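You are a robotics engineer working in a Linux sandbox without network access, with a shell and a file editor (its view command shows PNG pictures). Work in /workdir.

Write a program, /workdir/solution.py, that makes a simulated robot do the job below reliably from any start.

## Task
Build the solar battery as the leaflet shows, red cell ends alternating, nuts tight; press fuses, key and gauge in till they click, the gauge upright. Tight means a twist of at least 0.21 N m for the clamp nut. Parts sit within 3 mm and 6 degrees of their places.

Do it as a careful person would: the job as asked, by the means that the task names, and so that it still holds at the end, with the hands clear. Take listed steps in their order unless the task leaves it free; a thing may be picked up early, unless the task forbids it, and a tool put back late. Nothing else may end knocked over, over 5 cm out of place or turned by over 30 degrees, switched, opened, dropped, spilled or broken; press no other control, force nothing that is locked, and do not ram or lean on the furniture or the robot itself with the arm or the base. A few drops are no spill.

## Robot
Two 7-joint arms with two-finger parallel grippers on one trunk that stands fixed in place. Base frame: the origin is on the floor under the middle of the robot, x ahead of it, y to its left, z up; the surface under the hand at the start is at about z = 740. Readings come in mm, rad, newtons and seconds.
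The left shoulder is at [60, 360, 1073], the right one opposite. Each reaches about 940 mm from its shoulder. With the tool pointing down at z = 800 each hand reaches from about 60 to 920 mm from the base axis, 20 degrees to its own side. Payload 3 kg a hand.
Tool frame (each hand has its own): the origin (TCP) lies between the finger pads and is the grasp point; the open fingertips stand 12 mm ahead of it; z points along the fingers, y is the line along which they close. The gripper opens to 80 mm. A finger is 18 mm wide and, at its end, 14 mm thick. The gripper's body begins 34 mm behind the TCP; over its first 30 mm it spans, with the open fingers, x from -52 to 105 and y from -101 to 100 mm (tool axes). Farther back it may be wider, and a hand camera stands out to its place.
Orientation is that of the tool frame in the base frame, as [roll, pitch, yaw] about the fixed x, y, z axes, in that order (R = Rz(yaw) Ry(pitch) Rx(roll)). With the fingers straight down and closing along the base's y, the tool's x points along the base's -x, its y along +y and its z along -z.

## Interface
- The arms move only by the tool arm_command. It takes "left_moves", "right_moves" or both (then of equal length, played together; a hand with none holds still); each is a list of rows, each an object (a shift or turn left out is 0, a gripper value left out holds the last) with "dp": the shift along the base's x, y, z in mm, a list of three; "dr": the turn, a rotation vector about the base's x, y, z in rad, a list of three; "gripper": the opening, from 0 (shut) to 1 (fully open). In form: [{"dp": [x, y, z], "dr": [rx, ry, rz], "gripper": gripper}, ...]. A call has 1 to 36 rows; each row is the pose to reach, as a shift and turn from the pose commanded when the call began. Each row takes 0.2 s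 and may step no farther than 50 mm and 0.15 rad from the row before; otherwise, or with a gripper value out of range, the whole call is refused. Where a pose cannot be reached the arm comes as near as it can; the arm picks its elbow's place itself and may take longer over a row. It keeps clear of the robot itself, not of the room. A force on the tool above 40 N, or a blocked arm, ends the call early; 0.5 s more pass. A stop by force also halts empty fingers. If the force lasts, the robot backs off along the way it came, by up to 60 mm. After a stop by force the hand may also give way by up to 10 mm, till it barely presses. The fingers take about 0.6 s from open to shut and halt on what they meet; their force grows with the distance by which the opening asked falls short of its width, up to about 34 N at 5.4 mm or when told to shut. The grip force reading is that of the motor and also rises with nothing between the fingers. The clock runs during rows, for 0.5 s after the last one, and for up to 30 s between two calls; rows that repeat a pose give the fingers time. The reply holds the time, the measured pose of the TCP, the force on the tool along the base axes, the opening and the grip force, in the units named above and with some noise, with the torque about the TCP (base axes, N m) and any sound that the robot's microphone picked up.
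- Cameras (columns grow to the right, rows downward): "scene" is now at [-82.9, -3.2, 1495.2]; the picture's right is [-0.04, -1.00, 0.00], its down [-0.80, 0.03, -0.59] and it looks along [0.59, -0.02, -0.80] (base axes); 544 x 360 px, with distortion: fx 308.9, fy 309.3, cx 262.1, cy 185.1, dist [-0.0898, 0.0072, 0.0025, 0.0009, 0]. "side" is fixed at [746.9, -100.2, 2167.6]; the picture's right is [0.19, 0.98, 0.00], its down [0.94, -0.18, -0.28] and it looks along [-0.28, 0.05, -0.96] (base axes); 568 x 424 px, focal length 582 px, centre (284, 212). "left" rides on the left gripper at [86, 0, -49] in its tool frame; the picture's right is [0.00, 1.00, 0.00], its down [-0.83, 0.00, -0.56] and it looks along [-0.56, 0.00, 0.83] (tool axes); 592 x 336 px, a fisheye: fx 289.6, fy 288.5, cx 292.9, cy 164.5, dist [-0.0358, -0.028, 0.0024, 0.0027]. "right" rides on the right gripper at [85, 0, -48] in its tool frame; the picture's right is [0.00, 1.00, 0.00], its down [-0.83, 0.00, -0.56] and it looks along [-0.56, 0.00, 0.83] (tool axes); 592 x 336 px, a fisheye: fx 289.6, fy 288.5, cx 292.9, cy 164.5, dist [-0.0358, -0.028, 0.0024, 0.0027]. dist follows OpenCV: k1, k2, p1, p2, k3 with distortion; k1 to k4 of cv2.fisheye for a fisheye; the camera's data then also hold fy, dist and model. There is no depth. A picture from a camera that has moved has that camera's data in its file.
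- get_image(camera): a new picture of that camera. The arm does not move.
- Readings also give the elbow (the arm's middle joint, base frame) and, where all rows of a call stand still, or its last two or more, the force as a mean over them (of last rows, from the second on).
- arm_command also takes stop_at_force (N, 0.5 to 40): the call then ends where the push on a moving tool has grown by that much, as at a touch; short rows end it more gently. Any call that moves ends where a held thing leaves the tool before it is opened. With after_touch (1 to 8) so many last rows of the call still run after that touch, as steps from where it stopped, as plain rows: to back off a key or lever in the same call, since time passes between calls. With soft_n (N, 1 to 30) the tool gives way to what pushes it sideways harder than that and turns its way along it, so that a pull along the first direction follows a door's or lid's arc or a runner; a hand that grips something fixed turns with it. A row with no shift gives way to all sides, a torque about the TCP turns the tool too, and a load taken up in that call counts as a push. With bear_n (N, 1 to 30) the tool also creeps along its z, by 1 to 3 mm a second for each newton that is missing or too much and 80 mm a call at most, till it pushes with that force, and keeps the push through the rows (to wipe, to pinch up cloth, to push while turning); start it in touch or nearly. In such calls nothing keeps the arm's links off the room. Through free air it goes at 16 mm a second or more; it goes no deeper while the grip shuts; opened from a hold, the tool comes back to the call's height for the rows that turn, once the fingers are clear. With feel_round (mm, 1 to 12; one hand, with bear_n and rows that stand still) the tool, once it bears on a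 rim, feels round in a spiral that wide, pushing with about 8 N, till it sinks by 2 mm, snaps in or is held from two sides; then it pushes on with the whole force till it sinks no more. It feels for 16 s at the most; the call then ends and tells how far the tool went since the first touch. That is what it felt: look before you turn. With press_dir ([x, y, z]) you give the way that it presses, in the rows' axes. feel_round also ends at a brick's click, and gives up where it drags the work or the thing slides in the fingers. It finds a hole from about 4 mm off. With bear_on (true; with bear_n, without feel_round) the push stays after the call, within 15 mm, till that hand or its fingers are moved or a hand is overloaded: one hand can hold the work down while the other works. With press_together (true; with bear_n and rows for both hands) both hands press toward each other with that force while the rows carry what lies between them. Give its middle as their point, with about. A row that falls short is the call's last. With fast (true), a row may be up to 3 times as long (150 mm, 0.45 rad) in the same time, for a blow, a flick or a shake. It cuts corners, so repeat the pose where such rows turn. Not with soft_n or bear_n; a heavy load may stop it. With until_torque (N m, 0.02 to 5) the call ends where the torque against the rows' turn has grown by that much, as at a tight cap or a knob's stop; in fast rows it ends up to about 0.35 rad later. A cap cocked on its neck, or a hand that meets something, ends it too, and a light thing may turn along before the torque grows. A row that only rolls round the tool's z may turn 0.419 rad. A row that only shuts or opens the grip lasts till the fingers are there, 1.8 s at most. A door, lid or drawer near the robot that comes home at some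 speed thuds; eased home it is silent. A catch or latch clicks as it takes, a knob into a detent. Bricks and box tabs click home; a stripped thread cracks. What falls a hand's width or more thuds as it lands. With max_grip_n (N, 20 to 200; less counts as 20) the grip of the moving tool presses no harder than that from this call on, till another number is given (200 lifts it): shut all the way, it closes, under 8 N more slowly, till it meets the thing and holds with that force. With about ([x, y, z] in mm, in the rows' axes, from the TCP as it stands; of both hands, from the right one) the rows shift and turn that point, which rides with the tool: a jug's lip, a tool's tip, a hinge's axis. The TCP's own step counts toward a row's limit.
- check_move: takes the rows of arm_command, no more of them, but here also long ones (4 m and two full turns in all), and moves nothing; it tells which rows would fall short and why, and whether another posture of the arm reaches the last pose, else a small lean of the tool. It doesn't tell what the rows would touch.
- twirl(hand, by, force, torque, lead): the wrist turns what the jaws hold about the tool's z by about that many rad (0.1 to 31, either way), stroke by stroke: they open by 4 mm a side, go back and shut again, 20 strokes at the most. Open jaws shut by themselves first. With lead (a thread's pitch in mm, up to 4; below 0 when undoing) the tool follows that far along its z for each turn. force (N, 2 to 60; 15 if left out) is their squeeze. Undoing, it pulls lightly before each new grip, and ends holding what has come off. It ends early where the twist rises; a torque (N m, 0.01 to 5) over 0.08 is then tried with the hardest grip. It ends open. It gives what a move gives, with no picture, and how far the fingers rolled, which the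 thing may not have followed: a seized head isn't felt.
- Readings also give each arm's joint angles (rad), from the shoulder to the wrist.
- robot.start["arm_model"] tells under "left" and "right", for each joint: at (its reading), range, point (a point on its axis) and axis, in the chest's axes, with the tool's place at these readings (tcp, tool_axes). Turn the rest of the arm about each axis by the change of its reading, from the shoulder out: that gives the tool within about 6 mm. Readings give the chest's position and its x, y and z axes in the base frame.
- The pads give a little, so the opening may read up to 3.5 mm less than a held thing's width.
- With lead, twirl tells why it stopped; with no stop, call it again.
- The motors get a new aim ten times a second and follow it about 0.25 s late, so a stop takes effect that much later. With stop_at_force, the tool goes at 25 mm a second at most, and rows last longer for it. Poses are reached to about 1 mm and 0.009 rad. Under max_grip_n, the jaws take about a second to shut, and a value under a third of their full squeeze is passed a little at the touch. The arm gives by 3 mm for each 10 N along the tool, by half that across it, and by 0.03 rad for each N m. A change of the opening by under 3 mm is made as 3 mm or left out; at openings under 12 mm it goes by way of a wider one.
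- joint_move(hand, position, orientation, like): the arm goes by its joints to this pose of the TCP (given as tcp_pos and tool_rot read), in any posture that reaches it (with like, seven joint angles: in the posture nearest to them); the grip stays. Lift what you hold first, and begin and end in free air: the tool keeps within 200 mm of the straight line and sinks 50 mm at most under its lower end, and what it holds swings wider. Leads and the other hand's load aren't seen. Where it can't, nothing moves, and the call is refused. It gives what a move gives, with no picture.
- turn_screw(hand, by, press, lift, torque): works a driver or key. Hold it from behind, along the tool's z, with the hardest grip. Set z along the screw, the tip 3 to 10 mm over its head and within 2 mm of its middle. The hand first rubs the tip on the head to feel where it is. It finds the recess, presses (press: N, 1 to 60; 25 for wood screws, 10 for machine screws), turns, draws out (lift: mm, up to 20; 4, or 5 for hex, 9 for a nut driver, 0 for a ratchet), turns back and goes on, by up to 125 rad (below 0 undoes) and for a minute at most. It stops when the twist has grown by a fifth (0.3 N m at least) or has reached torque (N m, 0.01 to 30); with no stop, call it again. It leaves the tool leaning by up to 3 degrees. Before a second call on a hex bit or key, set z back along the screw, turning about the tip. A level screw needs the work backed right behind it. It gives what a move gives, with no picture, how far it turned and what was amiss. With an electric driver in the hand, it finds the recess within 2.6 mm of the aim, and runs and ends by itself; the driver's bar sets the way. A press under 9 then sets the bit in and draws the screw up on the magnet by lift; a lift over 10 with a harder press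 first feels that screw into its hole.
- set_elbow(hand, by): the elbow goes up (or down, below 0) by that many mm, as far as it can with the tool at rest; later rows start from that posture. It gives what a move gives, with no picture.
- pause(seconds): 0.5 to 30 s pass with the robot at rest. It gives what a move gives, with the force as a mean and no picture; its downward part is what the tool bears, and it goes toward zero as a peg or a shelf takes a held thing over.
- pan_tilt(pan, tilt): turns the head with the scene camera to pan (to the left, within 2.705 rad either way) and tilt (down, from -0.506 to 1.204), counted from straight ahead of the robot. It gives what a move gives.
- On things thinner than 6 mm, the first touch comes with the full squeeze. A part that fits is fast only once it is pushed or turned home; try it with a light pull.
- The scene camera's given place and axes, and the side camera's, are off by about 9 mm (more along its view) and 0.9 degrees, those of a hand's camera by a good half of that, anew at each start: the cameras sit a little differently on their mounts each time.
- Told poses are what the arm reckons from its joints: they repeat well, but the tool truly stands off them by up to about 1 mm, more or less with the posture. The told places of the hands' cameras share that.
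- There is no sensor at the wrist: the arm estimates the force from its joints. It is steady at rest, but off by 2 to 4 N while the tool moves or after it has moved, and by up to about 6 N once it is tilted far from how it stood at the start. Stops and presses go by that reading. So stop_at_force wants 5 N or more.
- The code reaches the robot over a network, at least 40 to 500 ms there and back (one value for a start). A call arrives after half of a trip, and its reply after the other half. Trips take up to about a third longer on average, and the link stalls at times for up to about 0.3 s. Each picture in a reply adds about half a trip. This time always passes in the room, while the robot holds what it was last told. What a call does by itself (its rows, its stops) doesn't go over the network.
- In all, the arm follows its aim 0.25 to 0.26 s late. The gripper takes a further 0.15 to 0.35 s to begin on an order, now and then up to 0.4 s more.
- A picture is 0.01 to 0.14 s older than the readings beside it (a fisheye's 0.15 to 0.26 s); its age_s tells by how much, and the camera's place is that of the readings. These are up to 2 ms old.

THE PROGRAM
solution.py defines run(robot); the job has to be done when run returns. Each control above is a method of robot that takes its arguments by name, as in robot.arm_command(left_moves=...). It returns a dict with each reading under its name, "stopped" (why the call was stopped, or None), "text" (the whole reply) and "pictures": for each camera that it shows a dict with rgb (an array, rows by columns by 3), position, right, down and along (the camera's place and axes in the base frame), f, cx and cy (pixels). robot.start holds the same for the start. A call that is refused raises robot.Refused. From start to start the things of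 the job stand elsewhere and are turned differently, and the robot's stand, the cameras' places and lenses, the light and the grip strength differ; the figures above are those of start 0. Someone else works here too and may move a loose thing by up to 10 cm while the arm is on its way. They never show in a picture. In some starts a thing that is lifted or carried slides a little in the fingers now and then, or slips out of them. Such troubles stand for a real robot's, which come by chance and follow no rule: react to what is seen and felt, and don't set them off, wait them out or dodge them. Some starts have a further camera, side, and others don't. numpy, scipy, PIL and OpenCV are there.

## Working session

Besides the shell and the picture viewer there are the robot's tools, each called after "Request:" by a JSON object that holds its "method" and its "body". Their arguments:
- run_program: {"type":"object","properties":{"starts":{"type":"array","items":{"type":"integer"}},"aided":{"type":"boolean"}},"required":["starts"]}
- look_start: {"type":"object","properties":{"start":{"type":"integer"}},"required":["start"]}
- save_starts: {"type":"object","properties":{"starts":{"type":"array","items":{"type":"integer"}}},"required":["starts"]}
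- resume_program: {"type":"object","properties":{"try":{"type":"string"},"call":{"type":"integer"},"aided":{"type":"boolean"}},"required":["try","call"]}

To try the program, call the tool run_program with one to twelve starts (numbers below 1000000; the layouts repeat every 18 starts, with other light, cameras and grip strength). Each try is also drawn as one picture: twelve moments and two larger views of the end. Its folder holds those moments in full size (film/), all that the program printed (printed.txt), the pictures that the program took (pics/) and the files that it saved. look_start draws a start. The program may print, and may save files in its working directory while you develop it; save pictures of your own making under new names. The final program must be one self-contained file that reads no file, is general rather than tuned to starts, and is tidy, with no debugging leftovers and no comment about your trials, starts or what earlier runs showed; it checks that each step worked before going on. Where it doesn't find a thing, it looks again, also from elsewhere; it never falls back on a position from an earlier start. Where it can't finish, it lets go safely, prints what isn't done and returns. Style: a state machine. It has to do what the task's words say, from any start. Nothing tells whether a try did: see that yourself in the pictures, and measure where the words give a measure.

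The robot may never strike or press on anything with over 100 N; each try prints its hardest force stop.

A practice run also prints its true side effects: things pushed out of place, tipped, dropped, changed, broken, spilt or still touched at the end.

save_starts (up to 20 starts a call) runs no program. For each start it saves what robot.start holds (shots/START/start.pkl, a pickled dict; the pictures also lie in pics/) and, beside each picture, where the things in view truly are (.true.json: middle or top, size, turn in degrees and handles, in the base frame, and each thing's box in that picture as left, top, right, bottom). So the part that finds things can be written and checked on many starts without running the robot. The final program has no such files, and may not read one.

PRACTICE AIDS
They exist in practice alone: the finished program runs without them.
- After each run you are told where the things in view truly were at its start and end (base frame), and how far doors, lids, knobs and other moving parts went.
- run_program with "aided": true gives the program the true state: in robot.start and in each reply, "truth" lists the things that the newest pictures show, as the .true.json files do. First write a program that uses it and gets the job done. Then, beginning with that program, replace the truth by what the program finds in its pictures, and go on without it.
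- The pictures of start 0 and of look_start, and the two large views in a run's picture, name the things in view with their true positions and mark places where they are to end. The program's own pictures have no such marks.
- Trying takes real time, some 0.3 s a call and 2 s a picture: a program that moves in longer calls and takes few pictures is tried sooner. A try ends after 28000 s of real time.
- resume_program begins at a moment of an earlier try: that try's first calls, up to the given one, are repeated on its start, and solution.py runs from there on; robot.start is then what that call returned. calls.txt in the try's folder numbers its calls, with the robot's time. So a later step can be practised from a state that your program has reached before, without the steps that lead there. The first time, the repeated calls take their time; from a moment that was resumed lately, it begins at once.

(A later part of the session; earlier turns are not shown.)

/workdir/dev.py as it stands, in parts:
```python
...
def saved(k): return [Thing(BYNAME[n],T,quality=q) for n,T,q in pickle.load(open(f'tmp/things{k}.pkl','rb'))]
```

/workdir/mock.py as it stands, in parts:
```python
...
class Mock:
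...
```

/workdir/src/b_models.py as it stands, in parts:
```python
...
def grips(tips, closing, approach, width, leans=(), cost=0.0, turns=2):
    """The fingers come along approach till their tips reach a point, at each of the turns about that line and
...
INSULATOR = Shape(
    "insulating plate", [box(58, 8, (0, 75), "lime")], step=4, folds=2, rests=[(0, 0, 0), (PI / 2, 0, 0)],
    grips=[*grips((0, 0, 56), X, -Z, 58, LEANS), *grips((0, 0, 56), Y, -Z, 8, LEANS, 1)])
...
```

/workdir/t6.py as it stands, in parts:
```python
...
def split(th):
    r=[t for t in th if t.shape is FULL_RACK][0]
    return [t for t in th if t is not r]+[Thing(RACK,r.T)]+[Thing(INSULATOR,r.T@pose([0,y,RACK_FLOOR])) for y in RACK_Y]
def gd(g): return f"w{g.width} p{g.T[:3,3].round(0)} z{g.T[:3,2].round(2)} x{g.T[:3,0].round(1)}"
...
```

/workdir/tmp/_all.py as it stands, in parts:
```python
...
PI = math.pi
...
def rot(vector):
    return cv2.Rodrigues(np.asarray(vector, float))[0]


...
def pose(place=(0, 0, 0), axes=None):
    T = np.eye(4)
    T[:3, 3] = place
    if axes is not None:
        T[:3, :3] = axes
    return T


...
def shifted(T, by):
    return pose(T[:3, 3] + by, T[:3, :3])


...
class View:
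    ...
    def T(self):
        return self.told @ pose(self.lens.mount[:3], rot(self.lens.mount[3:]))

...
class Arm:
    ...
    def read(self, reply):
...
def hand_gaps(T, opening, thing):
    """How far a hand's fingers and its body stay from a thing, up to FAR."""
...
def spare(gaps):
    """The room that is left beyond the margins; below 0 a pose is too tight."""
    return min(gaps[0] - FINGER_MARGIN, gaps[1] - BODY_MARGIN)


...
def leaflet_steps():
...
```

```bash
cd /workdir && cat > t7.py <<'EOF'
exec(open('t6.py').read().split('verbose=')[0])
th=split(saved(0)); m=Mock(0,globals()); arms=[Arm(m,'right'),Arm(m,'left')]; case=th[0]
steps=leaflet_steps()
pl=[t for t in th if t.shape is INSULATOR]
def show(T,w,part):
    r=[(round(min(spare(hand_gaps(shifted(T,Z*up),w+5,t)) for up in (0,20,50,90)),1),t.shape.name) for t in th if t is not part]
    return min(r)
for g in INSULATOR.grips[:7]+INSULATOR.grips[14:21]:
    print(gd(g),'set',[show(case.T@st.place@g.T,g.width,None)[0] for st in steps[5:8]],'lift',[show(p.T@g.T,g.width,p) for p in pl],[show(p.T@pose(axes=rot(Z*PI))@g.T,g.width,p)[0] for p in pl])
EOF
python3 t7.py
```

```text
w58 p[ 0.  0. 68.] z[ 0.  0. -1.] x[-0.  1.  0.] set [np.float64(-11.0), np.float64(-8.0), np.float64(1.0)] lift [(np.float64(-4.9), 'cell'), (np.float64(-5.9), 'cell'), (np.float64(-12.6), 'cell')] [np.float64(4.1), np.float64(-5.9), np.float64(-12.6)]
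w58 p[ 0. -0. 69.] z[ 0.    0.15 -0.99] x[-0.   1.   0.1] set [np.float64(-15.8), np.float64(4.2), np.float64(-9.1)] lift [(np.float64(8.2), 'cell'), (np.float64(-11.5), 'cell'), (np.float64(-15.4), 'cell')] [np.float64(-1.7), np.float64(-1.6), np.float64(-5.6)]
w58 p[ 0. -1. 70.] z[ 0.    0.3  -0.96] x[-0.   1.   0.3] set [np.float64(-16.2), np.float64(-6.6), np.float64(-17.2)] lift [(np.float64(16.0), 'cell'), (np.float64(-12.9), 'cell'), (np.float64(-15.2), 'cell')] [np.float64(-5.5), np.float64(1.1), np.float64(-7.9)]
w58 p[ 0. -1. 71.] z[ 0.    0.43 -0.9 ] x[-0.   0.9  0.4] set [np.float64(-9.1), np.float64(-19.4), np.float64(-21.4)] lift [(np.float64(8.3), 'cell'), (np.float64(-12.5), 'cell'), (np.float64(-10.4), 'cell')] [np.float64(-9.1), np.float64(3.9), np.float64(-14.0)]
w58 p[ 0.  0. 69.] z[ 0.   -0.15 -0.99] x[ 0.   1.  -0.1] set [np.float64(-11.0), np.float64(-12.1), np.float64(7.0)] lift [(np.float64(-12.9), 'cell'), (np.float64(-1.6), 'cell'), (np.float64(-5.6), 'cell')] [np.float64(13.7), np.float64(-11.5), np.float64(-15.4)]
w58 p[ 0.  1. 70.] z[ 0.   -0.3  -0.96] x[ 0.   1.  -0.3] set [np.float64(-15.8), np.float64(-17.6), np.float64(12.6)] lift [(np.float64(-17.3), 'cell'), (np.float64(-8.3), 'cell'), (np.float64(-7.9), 'cell')] [np.float64(6.7), np.float64(-12.9), np.float64(-15.2)]
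w58 p[ 0.  1. 71.] z[ 0.   -0.43 -0.9 ] x[ 0.   0.9 -0.4] set [np.float64(-21.4), np.float64(-19.4), np.float64(10.1)] lift [(np.float64(-17.6), 'cell'), (np.float64(-10.0), 'cell'), (np.float64(-14.0), 'cell')] [np.float64(-2.3), np.float64(-12.5), np.float64(-10.4)]
w8 p[ 0.  0. 68.] z[ 0.  0. -1.] x[-1.  0.  0.] set [np.float64(-26.1), np.float64(-5.1), np.float64(-26.1)] lift [(np.float64(-8.6), 'cell'), (np.float64(-4.8), 'cell'), (np.float64(-3.4), 'cell')] [np.float64(-8.6), np.float64(7.0), np.float64(-4.8)]
w8 p[ 0.  0. 69.] z[-0.15  0.   -0.99] x[-1.   0.   0.1] set [np.float64(-20.2), np.float64(-4.9), np.float64(-20.2)] lift [(np.float64(-5.1), 'cell'), (np.float64(10.2), 'cell'), (np.float64(3.5), 'cell')] [np.float64(-8.4), np.float64(3.2), np.float64(9.0)]
w8 p[ 1.  0. 70.] z[-0.3   0.   -0.96] x[-1.   0.   0.3] set [np.float64(-11.7), np.float64(-4.7), np.float64(-11.7)] lift [(np.float64(-1.3), 'cell'), (np.float64(13.4), 'insulating plate'), (np.float64(-5.9), 'case')] [np.float64(-9.3), np.float64(2.4), np.float64(7.6)]
w8 p[ 1.  0. 71.] z[-0.43  0.   -0.9 ] x[-0.9  0.   0.4] set [np.float64(-6.2), np.float64(-1.2), np.float64(-6.2)] lift [(np.float64(0.5), 'cell'), (np.float64(10.1), 'cell'), (np.float64(-16.1), 'case')] [np.float64(-16.4), np.float64(-2.7), np.float64(0.7)]
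w8 p[-0.  0. 69.] z[ 0.15  0.   -0.99] x[-1.   0.  -0.1] set [np.float64(-19.8), np.float64(-4.9), np.float64(-19.8)] lift [(np.float64(-8.4), 'cell'), (np.float64(-7.5), 'cell'), (np.float64(-16.7), 'cell')] [np.float64(-5.1), np.float64(0.5), np.float64(-10.7)]
w8 p[-1.  0. 70.] z[ 0.3   0.   -0.96] x[-1.   0.  -0.3] set [np.float64(-11.6), np.float64(-4.7), np.float64(-11.6)] lift [(np.float64(-9.3), 'cell'), (np.float64(-17.1), 'cell'), (np.float64(-18.2), 'cell')] [np.float64(-1.3), np.float64(0.5), np.float64(-18.0)]
w8 p[-1.  0. 71.] z[ 0.43  0.   -0.9 ] x[-0.9  0.  -0.4] set [np.float64(-6.2), np.float64(-0.2), np.float64(-6.2)] lift [(np.float64(-16.4), 'cell'), (np.float64(-17.1), 'cell'), (np.float64(-18.3), 'cell')] [np.float64(0.5), np.float64(0.5), np.float64(-17.9)]
```

```bash
cd /workdir; ls; wc -l src/*.py
```

```text
base.py
build.py
dev.py
devrun.py
ex1.py
ex2.py
geo.py
mock.py
pics
runs
sfm.py
shots
solution.py
src
start0
t1.py
t2.py
t3.py
t4.py
t5.py
t6.py
t7.py
tmp
up.py
   99 src/a_geometry.py
  290 src/b_models.py
   49 src/c_hand.py
  398 src/d_vision.py
  135 src/e_arm.py
   83 src/f_room.py
  135 src/g_finder.py
  105 src/h_motion.py
  133 src/i_plan.py
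 1427 total
```

```bash
cd /workdir; cat src/a_geometry.py src/b_models.py src/c_hand.py
```

```text
"""Builds the solar battery of the leaflet with two arms and their hand cameras.

Every thing is known by a model of boxes and cylinders. Colour finds a thing, its edges give its pose, and the same
models keep the hands clear. A state machine takes the parts in the leaflet's order and checks each one.
Lengths are in mm, angles in rad; a pose is a 4 x 4 matrix in the robot's base frame.
"""
import itertools
import math
from dataclasses import dataclass, field
from functools import cached_property

import cv2
import numpy as np
from scipy import ndimage
from scipy.optimize import least_squares
from scipy.spatial import ConvexHull
from scipy.spatial.transform import Rotation

TABLE_Z = 740.0
PI = math.pi
X, Y, Z = np.eye(3)
DOWN = np.diag([-1.0, 1.0, -1.0])


# ---------------------------------------------------------------- geometry

def rot(vector):
    return cv2.Rodrigues(np.asarray(vector, float))[0]


def rotvec(matrix):
    return Rotation.from_matrix(matrix[:3, :3]).as_rotvec()


def pose(place=(0, 0, 0), axes=None):
    T = np.eye(4)
    T[:3, 3] = place
    if axes is not None:
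        T[:3, :3] = axes
    return T


def inv(T):
    return pose(-T[:3, :3].T @ T[:3, 3], T[:3, :3].T)


def apply(T, points):
    return np.asarray(points, float) @ T[:3, :3].T + T[:3, 3]


def shifted(T, by):
    return pose(T[:3, 3] + by, T[:3, :3])


def turned(T, by, about):
    R = rot(by)
    return pose(about + R @ (T[:3, 3] - about), R @ T[:3, :3])


def length(v):
    return np.sqrt(np.einsum("...i,...i", v, v))


def unit(v):
    v = np.asarray(v, float)
    return v / np.maximum(length(v), 1e-9)[..., None]


def angle(a, b):
    return math.acos(float(np.clip(unit(a) @ unit(b), -1, 1)))


def wrap(a):
    return (a + PI) % (2 * PI) - PI


def swing(a, b):
    """The smallest turn that takes direction a to direction b."""
    return unit(np.cross(a, b)) * angle(a, b)


def heading(T):
    return math.atan2(T[1, 0], T[0, 0])


def spread(low, high, step):
    """The middles of the pieces, each about a step long, between low and high."""
    n = max(1, round((high - low) / step))
    return low + (np.arange(n) + 0.5) * (high - low) / n


def fenced(low, high, step):
    """Points at most a step apart from low to high, both included."""
    return np.linspace(low, high, max(1, math.ceil((high - low) / step)) + 1)


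def lattice(*axes):
    return np.stack(np.meshgrid(*axes, indexing="ij"), -1).reshape(-1, len(axes))


# ---------------------------------------------------------------- shapes

class Box:
    def __init__(self, x, y, z, colour=None):
        self.low, self.high = np.array([x, y, z], float).T
        self.middle, self.half = (self.low + self.high) / 2, (self.high - self.low) / 2
        self.colour = colour

    def distance(self, points):
        d = np.abs(points - self.middle) - self.half
        return length(np.maximum(d, 0)) + np.minimum(d.max(-1), 0)

    def span(self, start, way):
        """Where the lines start + t * way enter and leave."""
        way = np.where(np.abs(way) < 1e-9, 1e-9, way)
        a, b = (self.low - start) / way, (self.high - start) / way
        return np.minimum(a, b).max(-1), np.maximum(a, b).min(-1)

    def faces(self, step, spacing=spread):
        """Points on the surface, their normals and the area that each stands for."""
        for k, side in itertools.product(range(3), (-1, 1)):
            if self.half[k] == 0 and side < 0:
                continue
            axes = [spacing(lo, hi, step) for lo, hi in zip(self.low, self.high)]
            axes[k] = [self.middle[k] + side * self.half[k]]
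            points = lattice(*axes)
            area = 4 * np.prod(np.delete(self.half, k))
            if area > 0:
                yield points, np.tile(np.eye(3)[k] * side, (len(points), 1)), area / len(points)

    def edges(self, step):
        """Points on the edges, their tangents and the normals of the two faces that meet there."""
        flat = self.half[2] == 0
        for k, si, sj in itertools.product(range(3), (-1, 1), (-1, 1)):
            i, j = [n for n in range(3) if n != k]
            if self.half[k] < 1.5 or (flat and sj < 0):
                continue
            along = spread(self.low[k] + 0.7, self.high[k] - 0.7, step)
            points = np.tile(self.middle, (len(along), 1))
            points[:, k] = along
            points[:, i] += si * self.half[i]
            points[:, j] += sj * self.half[j]
            e = np.eye(3)
            yield [points] + [np.tile(v, (len(along), 1)) for v in (e[k], Z if flat else e[i] * si, e[j] * sj)]


class Cylinder:
    """Its axis is along z."""

    def __init__(self, diameter, z, colour=None, at=(0, 0)):
        self.radius, self.colour = diameter / 2, colour
        self.low = np.array([at[0] - self.radius, at[1] - self.radius, z[0]], float)
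        self.high = np.array([at[0] + self.radius, at[1] + self.radius, z[1]], float)
        self.middle, self.half = (self.low + self.high) / 2, (self.high - self.low) / 2

    def distance(self, points):
        q = points - self.middle
        d = np.stack([length(q[..., :2]) - self.radius, np.abs(q[..., 2]) - self.half[2]], -1)
        return length(np.maximum(d, 0)) + np.minimum(d.max(-1), 0)

    def span(self, start, way):
        q = start - self.middle
        a = np.maximum(np.sum(way[..., :2] ** 2, -1), 1e-9)
        b = np.sum(q[..., :2] * way[..., :2], -1)
        square = b * b - a * (np.sum(q[..., :2] ** 2, -1) - self.radius ** 2)
        root = np.sqrt(np.maximum(square, 0))
        rise = np.where(np.abs(way[..., 2]) < 1e-9, 1e-9, way[..., 2])
        lo, hi = (-self.half[2] - q[..., 2]) / rise, (self.half[2] - q[..., 2]) / rise
        enter = np.maximum((-b - root) / a, np.minimum(lo, hi))
        leave = np.minimum((-b + root) / a, np.maximum(lo, hi))
        return enter, np.where(square > 0, leave, -np.inf)

    def ring(self, radius, step):
        a = np.arange(n := max(8, round(2 * PI * radius / step))) * 2 * PI / n
        return np.stack([np.cos(a), np.sin(a), 0 * a], -1)

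    def faces(self, step, spacing=spread):
        if self.half[2] > 0:
            out, rise = self.ring(self.radius, step), spacing(-self.half[2], self.half[2], step)
            points = (self.middle + out * self.radius + rise[:, None, None] * Z).reshape(-1, 3)
            yield points, np.tile(out, (len(rise), 1)), 4 * PI * self.radius * self.half[2] / len(points)
        disc = lattice(*[spread(-self.radius, self.radius, min(step, self.radius))] * 2, [0])
        disc = disc[length(disc) < self.radius]
        for side in (1, -1) if self.half[2] > 0 else (1,):
            normals = np.tile(Z * side, (len(disc), 1))
            yield self.middle + disc + normals * self.half[2], normals, PI * self.radius ** 2 / len(disc)

    def edges(self, step):
        out = self.ring(self.radius, step)
        for side in (1, -1) if self.half[2] > 0 else (1,):
            cap = np.tile(Z * side, (len(out), 1))
            points = self.middle + out * self.radius + cap * self.half[2]
            yield [points, np.cross(Z, out), out if self.half[2] > 0 else cap, cap]

    def outline(self, eye, step):
        """The two lines along which the mantle is seen edge-on from the eye."""
        toward = (eye - self.middle) * [1, 1, 0]
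        rise = spread(0.7 - self.half[2], self.half[2] - 0.7, step)
        if self.half[2] < 1.5 or length(toward) < 1.2 * self.radius:
            return
        for side in (-1, 1):
            out = rot(Z * side * math.acos(self.radius / length(toward))) @ unit(toward)
            yield self.middle + out * self.radius + rise[:, None] * Z, np.tile(Z, (len(rise), 1)), out


def box(sx, sy, z, colour=None, at=(0, 0)):
    return Box((at[0] - sx / 2, at[0] + sx / 2), (at[1] - sy / 2, at[1] + sy / 2), z, colour)


def patch(sx, sy, z, colour, at=(0, 0)):
    return box(sx, sy, (z, z), colour, at)


def spot(diameter, z, colour, at=(0, 0)):
    return Cylinder(diameter, (z, z), colour, at)


@dataclass(eq=False)
class Grip:
    """A way to hold a part: the tool's pose in the part's frame, and the width between the pads."""
    T: np.ndarray
    width: float
    cost: float


def grips(tips, closing, approach, width, leans=(), cost=0.0, turns=2):
    """The fingers come along approach till their tips reach a point, at each of the turns about that line and
    leaning either way about the line along which they close."""
    found = []
    for k, lean in itertools.product(range(turns), (0, *leans, *-np.array(leans))):
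        y = rot(approach * 2 * PI * k / turns) @ closing
        z = rot(y * lean) @ approach
        pad = np.array(tips) - approach * (9 * math.cos(lean) + 8.5 * abs(math.sin(lean)))
        found.append(Grip(pose(pad - 3 * z, np.array([np.cross(y, z), y, z]).T), width, cost + 6 * abs(lean)))
    return found


class Shape:
    """A rigid thing, upright as in the leaflet, with its origin under its middle.

    marks are flat patches and holes on faces that look up. rests are the turns in which it can lie, the usual one
    first. folds is the number of turns about z that leave it alike, 0 for a round thing.
    """

    def __init__(self, name, solids, marks=(), step=2.5, folds=1, rests=((0, 0, 0),), grips=()):
        self.name, self.solids, self.marks, self.step = name, solids, marks, step
        self.folds, self.rests, self.grips = folds, [rot(r) for r in rests], grips
        self.low, self.high = np.min([s.low for s in solids], 0), np.max([s.high for s in solids], 0)
        self.middle, self.radius = (self.low + self.high) / 2, length(self.high - self.low) / 2
        self.colour = max(solids, key=lambda s: np.prod(s.half)).colour
        self.wires = [np.vstack([p for p, _, _ in s.faces(12, fenced)]) for s in solids]
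        self.hull = np.vstack([p for s in solids for p, _, _ in s.faces(max(4, step), fenced)])
        self.hull = self.hull[self.distance(self.hull) > -0.1]

        edges = [np.vstack(c) for c in zip(*(e for s in (*solids, *marks) for e in s.edges(step)))]
        bare = self.distance(edges[0] + 0.3 * (edges[2] + edges[3])) > 0.1
        self.edge, self.tangent, self.face_a, self.face_b = (c[bare] for c in edges)

        skin = []
        for solid in (*solids, *marks):
            for points, normals, area in solid.faces(1.2 * step):
                keep = self.distance(points + 0.3 * normals) > 0.1
                for mark in marks[marks.index(solid) + 1:] if solid in marks else marks:
                    keep &= mark.distance(points) > 0.05
                if solid.colour and keep.any():
                    n = keep.sum()
                    skin.append((points[keep], normals[keep], np.full(n, area), np.full(n, COLOURS.index(solid.colour))))
        self.skin, self.normal, self.area, self.paint = (np.concatenate(c) for c in zip(*skin))

    def distance(self, points):
        return np.min([s.distance(points) for s in self.solids], 0)

    def hides(self, points, eye):
        """Which points (in the shape's frame) it hides from the eye."""
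        way, hidden = eye - points, np.zeros(len(points), bool)
        for solid in self.solids:
            enter, leave = solid.span(points, way)
            hidden |= (leave > np.maximum(enter, 0)) & (enter < 1)
        return hidden

    def contours(self, eye):
        """The points on edges and outlines that the eye sees, and their tangents, in the shape's frame."""
        look = unit(eye - self.edge)
        a, b = np.sum(look * self.face_a, 1), np.sum(look * self.face_b, 1)
        facing = np.maximum(a, b) > 0.12
        points, tangents = [self.edge[facing]], [self.tangent[facing]]
        lifted = [(self.edge + 0.3 * (self.face_a + self.face_b))[facing]]
        for solid in self.solids:
            if isinstance(solid, Cylinder):
                for line, along, out in solid.outline(eye, self.step):
                    points.append(line)
                    tangents.append(along)
                    lifted.append(line + 0.3 * out)
        seen = ~self.hides(np.vstack(lifted), eye)
        return np.vstack(points)[seen], np.vstack(tangents)[seen]


# ---------------------------------------------------------------- the things of the job

COLOURS = ["table", "red", "orange", "yellow", "lime", "blue", "wood", "black", "grey", "white", "brass", "metal"]

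DECK, FLOOR, SHOULDER, ROD_TOP = 32.0, 5.0, 135.0, 162.0
SOCKET_X = -80.0
FUSE_Y = {"red": 98.0, "blue": 52.0, "yellow": 6.0}
KEY_Y, GAUGE_Y = -46.0, -100.0
POCKET_Y, SLOT_Y, ROD_Y = (66.0, 22.0, -22.0, -66.0), (44.0, 0.0, -44.0), (110.0, -110.0)
POST_X, WASHER_TOP = 15.0, 107.0
RACK_FLOOR, RACK_Y = 5.0, (45.0, 0.0, -45.0)

CASE = Shape("case", [
    Box((-113, -37), (-125, 125), (5, DECK), "grey"), Box((-37, 37), (-125, 125), (5, 40), "grey"),
    Box((-116, 40), (-128, 128), (0, 5)),
    *[Cylinder(14, (40, SHOULDER), at=(0, y)) for y in ROD_Y],
    *[Cylinder(8, (SHOULDER, ROD_TOP), at=(0, y)) for y in ROD_Y]], [
    *[patch(53.6, 28.6, 40, "black", (0, y)) for y in POCKET_Y],
    *[patch(59.4, 9.4, 40, "black", (0, y)) for y in SLOT_Y],
    *[patch(4, 23, DECK, "black", (SOCKET_X, y)) for y in FUSE_Y.values()],
    *[patch(13, 40, DECK, colour, (SOCKET_X - 23, y)) for colour, y in FUSE_Y.items()],
    spot(12.8, DECK, "black", (SOCKET_X, KEY_Y)), spot(30.8, DECK, "black", (SOCKET_X, GAUGE_Y))], step=5)
BLOCK = Shape("wooden block", [box(50, 200, (0, 22), "wood")], step=5, folds=2)
RACK = Shape("rack", [box(80, 140, (0, 20), "wood")], step=5, folds=2)
FULL_RACK = Shape(
    "full rack", [*RACK.solids, *[box(58, 8, (20, RACK_FLOOR + 75), "lime", (0, y)) for y in RACK_Y]], step=5, folds=2)
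LEAFLET = Shape("leaflet", [box(300, 420, (0, 4), "metal")], step=10, rests=[(0, -PI / 3, 0)])

LEANS = (0.15, 0.3, 0.45)
FUSES = {colour: Shape(
    colour + " fuse", [box(9, 29, (12, 34), colour), *[box(2, 8, (0, 12), "metal", (0, y)) for y in (-7, 7)]],
    step=2, folds=2, rests=[(0, PI / 2, 0), (PI / 2, 0, 0), (PI, 0, 0)],
    grips=[*grips((0, 0, 18), X, -Z, 9, LEANS), *grips((0, 0, 23), Y, -Z, 29, LEANS, 6),
           *[grip for s in (-1, 1) for z, cost in ((12, 1.5), (15, 0.7), (18, 0), (24, 0.5))
             for grip in grips((3 * s, 0, z), Y, s * X, 29, LEANS, cost)]]) for colour in FUSE_Y}
KEY = Shape(
    "key", [box(10, 34, (19, 37), "red"), Cylinder(22, (16, 19), "red"), Cylinder(12, (0, 16), "red")],
    step=2, folds=2, rests=[(0, 1.89, 0), (PI / 2, 0, 0), (PI, 0, 0)],
    grips=[*grips((0, 0, 21), X, -Z, 10, LEANS),
           *[grip for s in (-1, 1) for z, depth, cost in ((21, 7.5, 1), (24, 6.5, 0.5), (27, 5.5, 0), (24, 4, 2))
             for grip in grips((depth * s, 0, z), Y, s * X, 34, (0.15, 0.32, 0.5), cost)]])
GAUGE = Shape(
    "gauge", [Cylinder(38, (14, 26), "black"), Cylinder(30, (0, 14), "black")], [spot(33, 26, "white")],
    folds=0, rests=[(0, 0, 0), (PI, 0, 0), (0, PI / 2, 0)], grips=grips((0, 0, 16.5), Y, -Z, 38, LEANS[:2], turns=16))
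INSULATOR = Shape(
    "insulating plate", [box(58, 8, (0, 75), "lime")], step=4, folds=2, rests=[(0, 0, 0), (PI / 2, 0, 0)],
    grips=[*grips((0, 0, 56), X, -Z, 58, LEANS), *grips((0, 0, 56), Y, -Z, 8, LEANS, 1)])
CELL = Shape(
    "cell", [box(52, 27, (0, 105), "blue"),
             *[Cylinder(14, (105, WASHER_TOP), "metal", (x, 0)) for x in (-POST_X, POST_X)],
             *[Cylinder(6, (WASHER_TOP, 117), "metal", (x, 0)) for x in (-POST_X, POST_X)]],
    [patch(26, 27, 105, "red", (-13, 0)), patch(26, 27, 105, "black", (13, 0))], step=3.5,
    rests=[(0, 0, 0), (PI / 2, 0, 0), (-PI / 2, 0, 0), (0, PI / 2, 0), (0, -PI / 2, 0)],
    grips=[*grips((0, 0, 84), X, -Z, 52, LEANS), *grips((0, 0, 86), Y, -Z, 27, LEANS, 1)])
LINK = Shape(
    "link", [box(14, 18, (3, 19), "orange"), box(15, 62, (0, 3), "orange")],
    [spot(8.2, 3, None, (0, y)) for y in (-22, 22)], step=2, folds=2, rests=[(0, 0, 0), (0, PI / 2, 0), (0, PI, 0)],
    grips=[*grips((0, 0, 5), X, -Z, 14, LEANS), *grips((0, 0, 5), Y, -Z, 18, LEANS, 3)])
TERMINALS = {colour: Shape(
    colour + " terminal", [Cylinder(18, (0, 17), colour), Cylinder(12, (17, 35), colour), Cylinder(8, (35, 42), "brass")],
    step=2, folds=0, rests=[(0, 0, 0), (0, PI / 2, 0)],
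    grips=grips((0, 0, 18.5), Y, -Z, 12, LEANS[:2], turns=12)) for colour in ("red", "black")}
PRESSURE_PLATE = Shape(
    "pressure plate", [box(54, 248, (0, 12), "white")],
    [*[spot(9.6, 12, None, (0, y)) for y in ROD_Y], *[spot(15, 12, None, (-POST_X, y)) for y in (66, -66)],
     patch(16, 16, 12, "red", (8, 66)), patch(16, 16, 12, "black", (8, -66))], step=4,
    grips=[grip for y in (0, -12, 12) for grip in grips((0, y, 1.5), X, -Z, 54, LEANS[:2], abs(y) / 3)])
NUT = Shape(
    "nut", [Cylinder(30, (4, 17), "black"), Cylinder(18, (0, 4))], [spot(8.8, 17, "black")],
    step=2, folds=0, rests=[(0, 0, 0), (PI, 0, 0), (0, PI / 2, 0)], grips=grips((0, 0, 5), Y, -Z, 30, turns=12))


@dataclass(eq=False)
class Thing:
    shape: Shape
    T: np.ndarray
    fitted: bool = False
    quality: float = 0.0

    @property
    def middle(self):
        return apply(self.T, self.shape.middle)

    def hides(self, points, eye):
        way = eye - points
        t = np.clip(np.sum((self.middle - points) * way, 1) / np.sum(way * way, 1), 0, 1)
        near = length(points + t[:, None] * way - self.middle) < self.shape.radius
        if near.any():
            back = inv(self.T)
            near[near] = self.shape.hides(apply(back, points[near]), apply(back, eye))
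        return near


# ---------------------------------------------------------------- the hand's own shape, in its tool frame

CAMERA_PLACE, CAMERA_PITCH = np.array([85.5, 0.0, -48.5]), 0.597
CAMERA_AXIS = np.array([-math.sin(CAMERA_PITCH), 0.0, math.cos(CAMERA_PITCH)])
FINGERTIP, FULL_OPENING = 12.0, 80.0


class Hull:
    """A convex piece of the hand, given by cross sections (z, x from, x to, y from, y to)."""

    def __init__(self, *sections):
        self.corners = np.array([(x, y, z) for z, x0, x1, y0, y1 in sections for x in (x0, x1) for y in (y0, y1)], float)
        self.planes = np.unique(ConvexHull(self.corners).equations.round(5), axis=0)
        self.low, self.high = self.corners.min(0), self.corners.max(0)
        self.middle, self.radius = (self.low + self.high) / 2, length(self.high - self.low) / 2
        rings = self.corners.reshape(-1, 4, 3)
        pairs = [(r[i], r[j]) for r in rings for i, j in ((0, 1), (1, 3), (3, 2), (2, 0))]
        pairs += [(a[i], b[i]) for a, b in zip(rings, rings[1:]) for i in range(4)]
        self.wire = np.vstack([np.linspace(a, b, int(length(a - b) / 5) + 2) for a, b in pairs])

    def distance(self, points):
        return (points @ self.planes[:, :3].T + self.planes[:, 3]).max(-1)

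    def hides(self, points, eye, margin):
        height = self.planes[:, :3] @ eye + self.planes[:, 3] - margin
        slope = (points - eye) @ self.planes[:, :3].T
        t = -height / np.where(np.abs(slope) < 1e-9, 1e-9, slope)
        enter, leave = np.where(slope < 0, t, 0).max(1), np.where(slope >= 0, t, 1).min(1)
        return enter < np.minimum(leave, 1)


FINGERS = {side: [Hull(*[(z, -x, x, side * y0, side * y1) for z, x, y0, y1 in piece]) for piece in (
    [(FINGERTIP, 8.5, 0, 13), (-6, 9.5, 0, 13.5)],
    [(-6, 9.5, 6, 13.5), (-23, 10.5, 11, 24.5), (-34, 10.5, 11, 24.5)])] for side in (-1, 1)}
PALM = Hull((-33, -11, 11, -91, 91), (-48, -15, 15, -102, 102), (-72, -21, 21, -104, 104), (-97, -22, 22, -92, 92))
BODY = [PALM,
        Hull((-41, -53, -28, -18, 18), (-86, -53, -28, -18, 18)),
        Hull((-44, 86, 95, -14, 14), (-59, 69, 106, -14, 14), (-76, 72, 90, -14, 14)),
        Hull((-60, 68, 80, -6, 6), (-82, 20, 30, -6, 6), (-94, 20, 34, -6, 6), (-72, 70, 82, -6, 6)),
        Hull((-76, -34, 34, -34, 34), (-100, -46, 46, -46, 46), (-112, -46, 46, -46, 46)),
        Hull((-112, -76, 76, -76, 76), (-260, -100, 100, -100, 100))]


def hand_pieces(opening):
    """The hand's hulls, each with its shift: the four of the fingers first."""
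    return ([(hull, Y * side * opening / 2) for side, hulls in FINGERS.items() for hull in hulls]
            + [(hull, np.zeros(3)) for hull in BODY])
```

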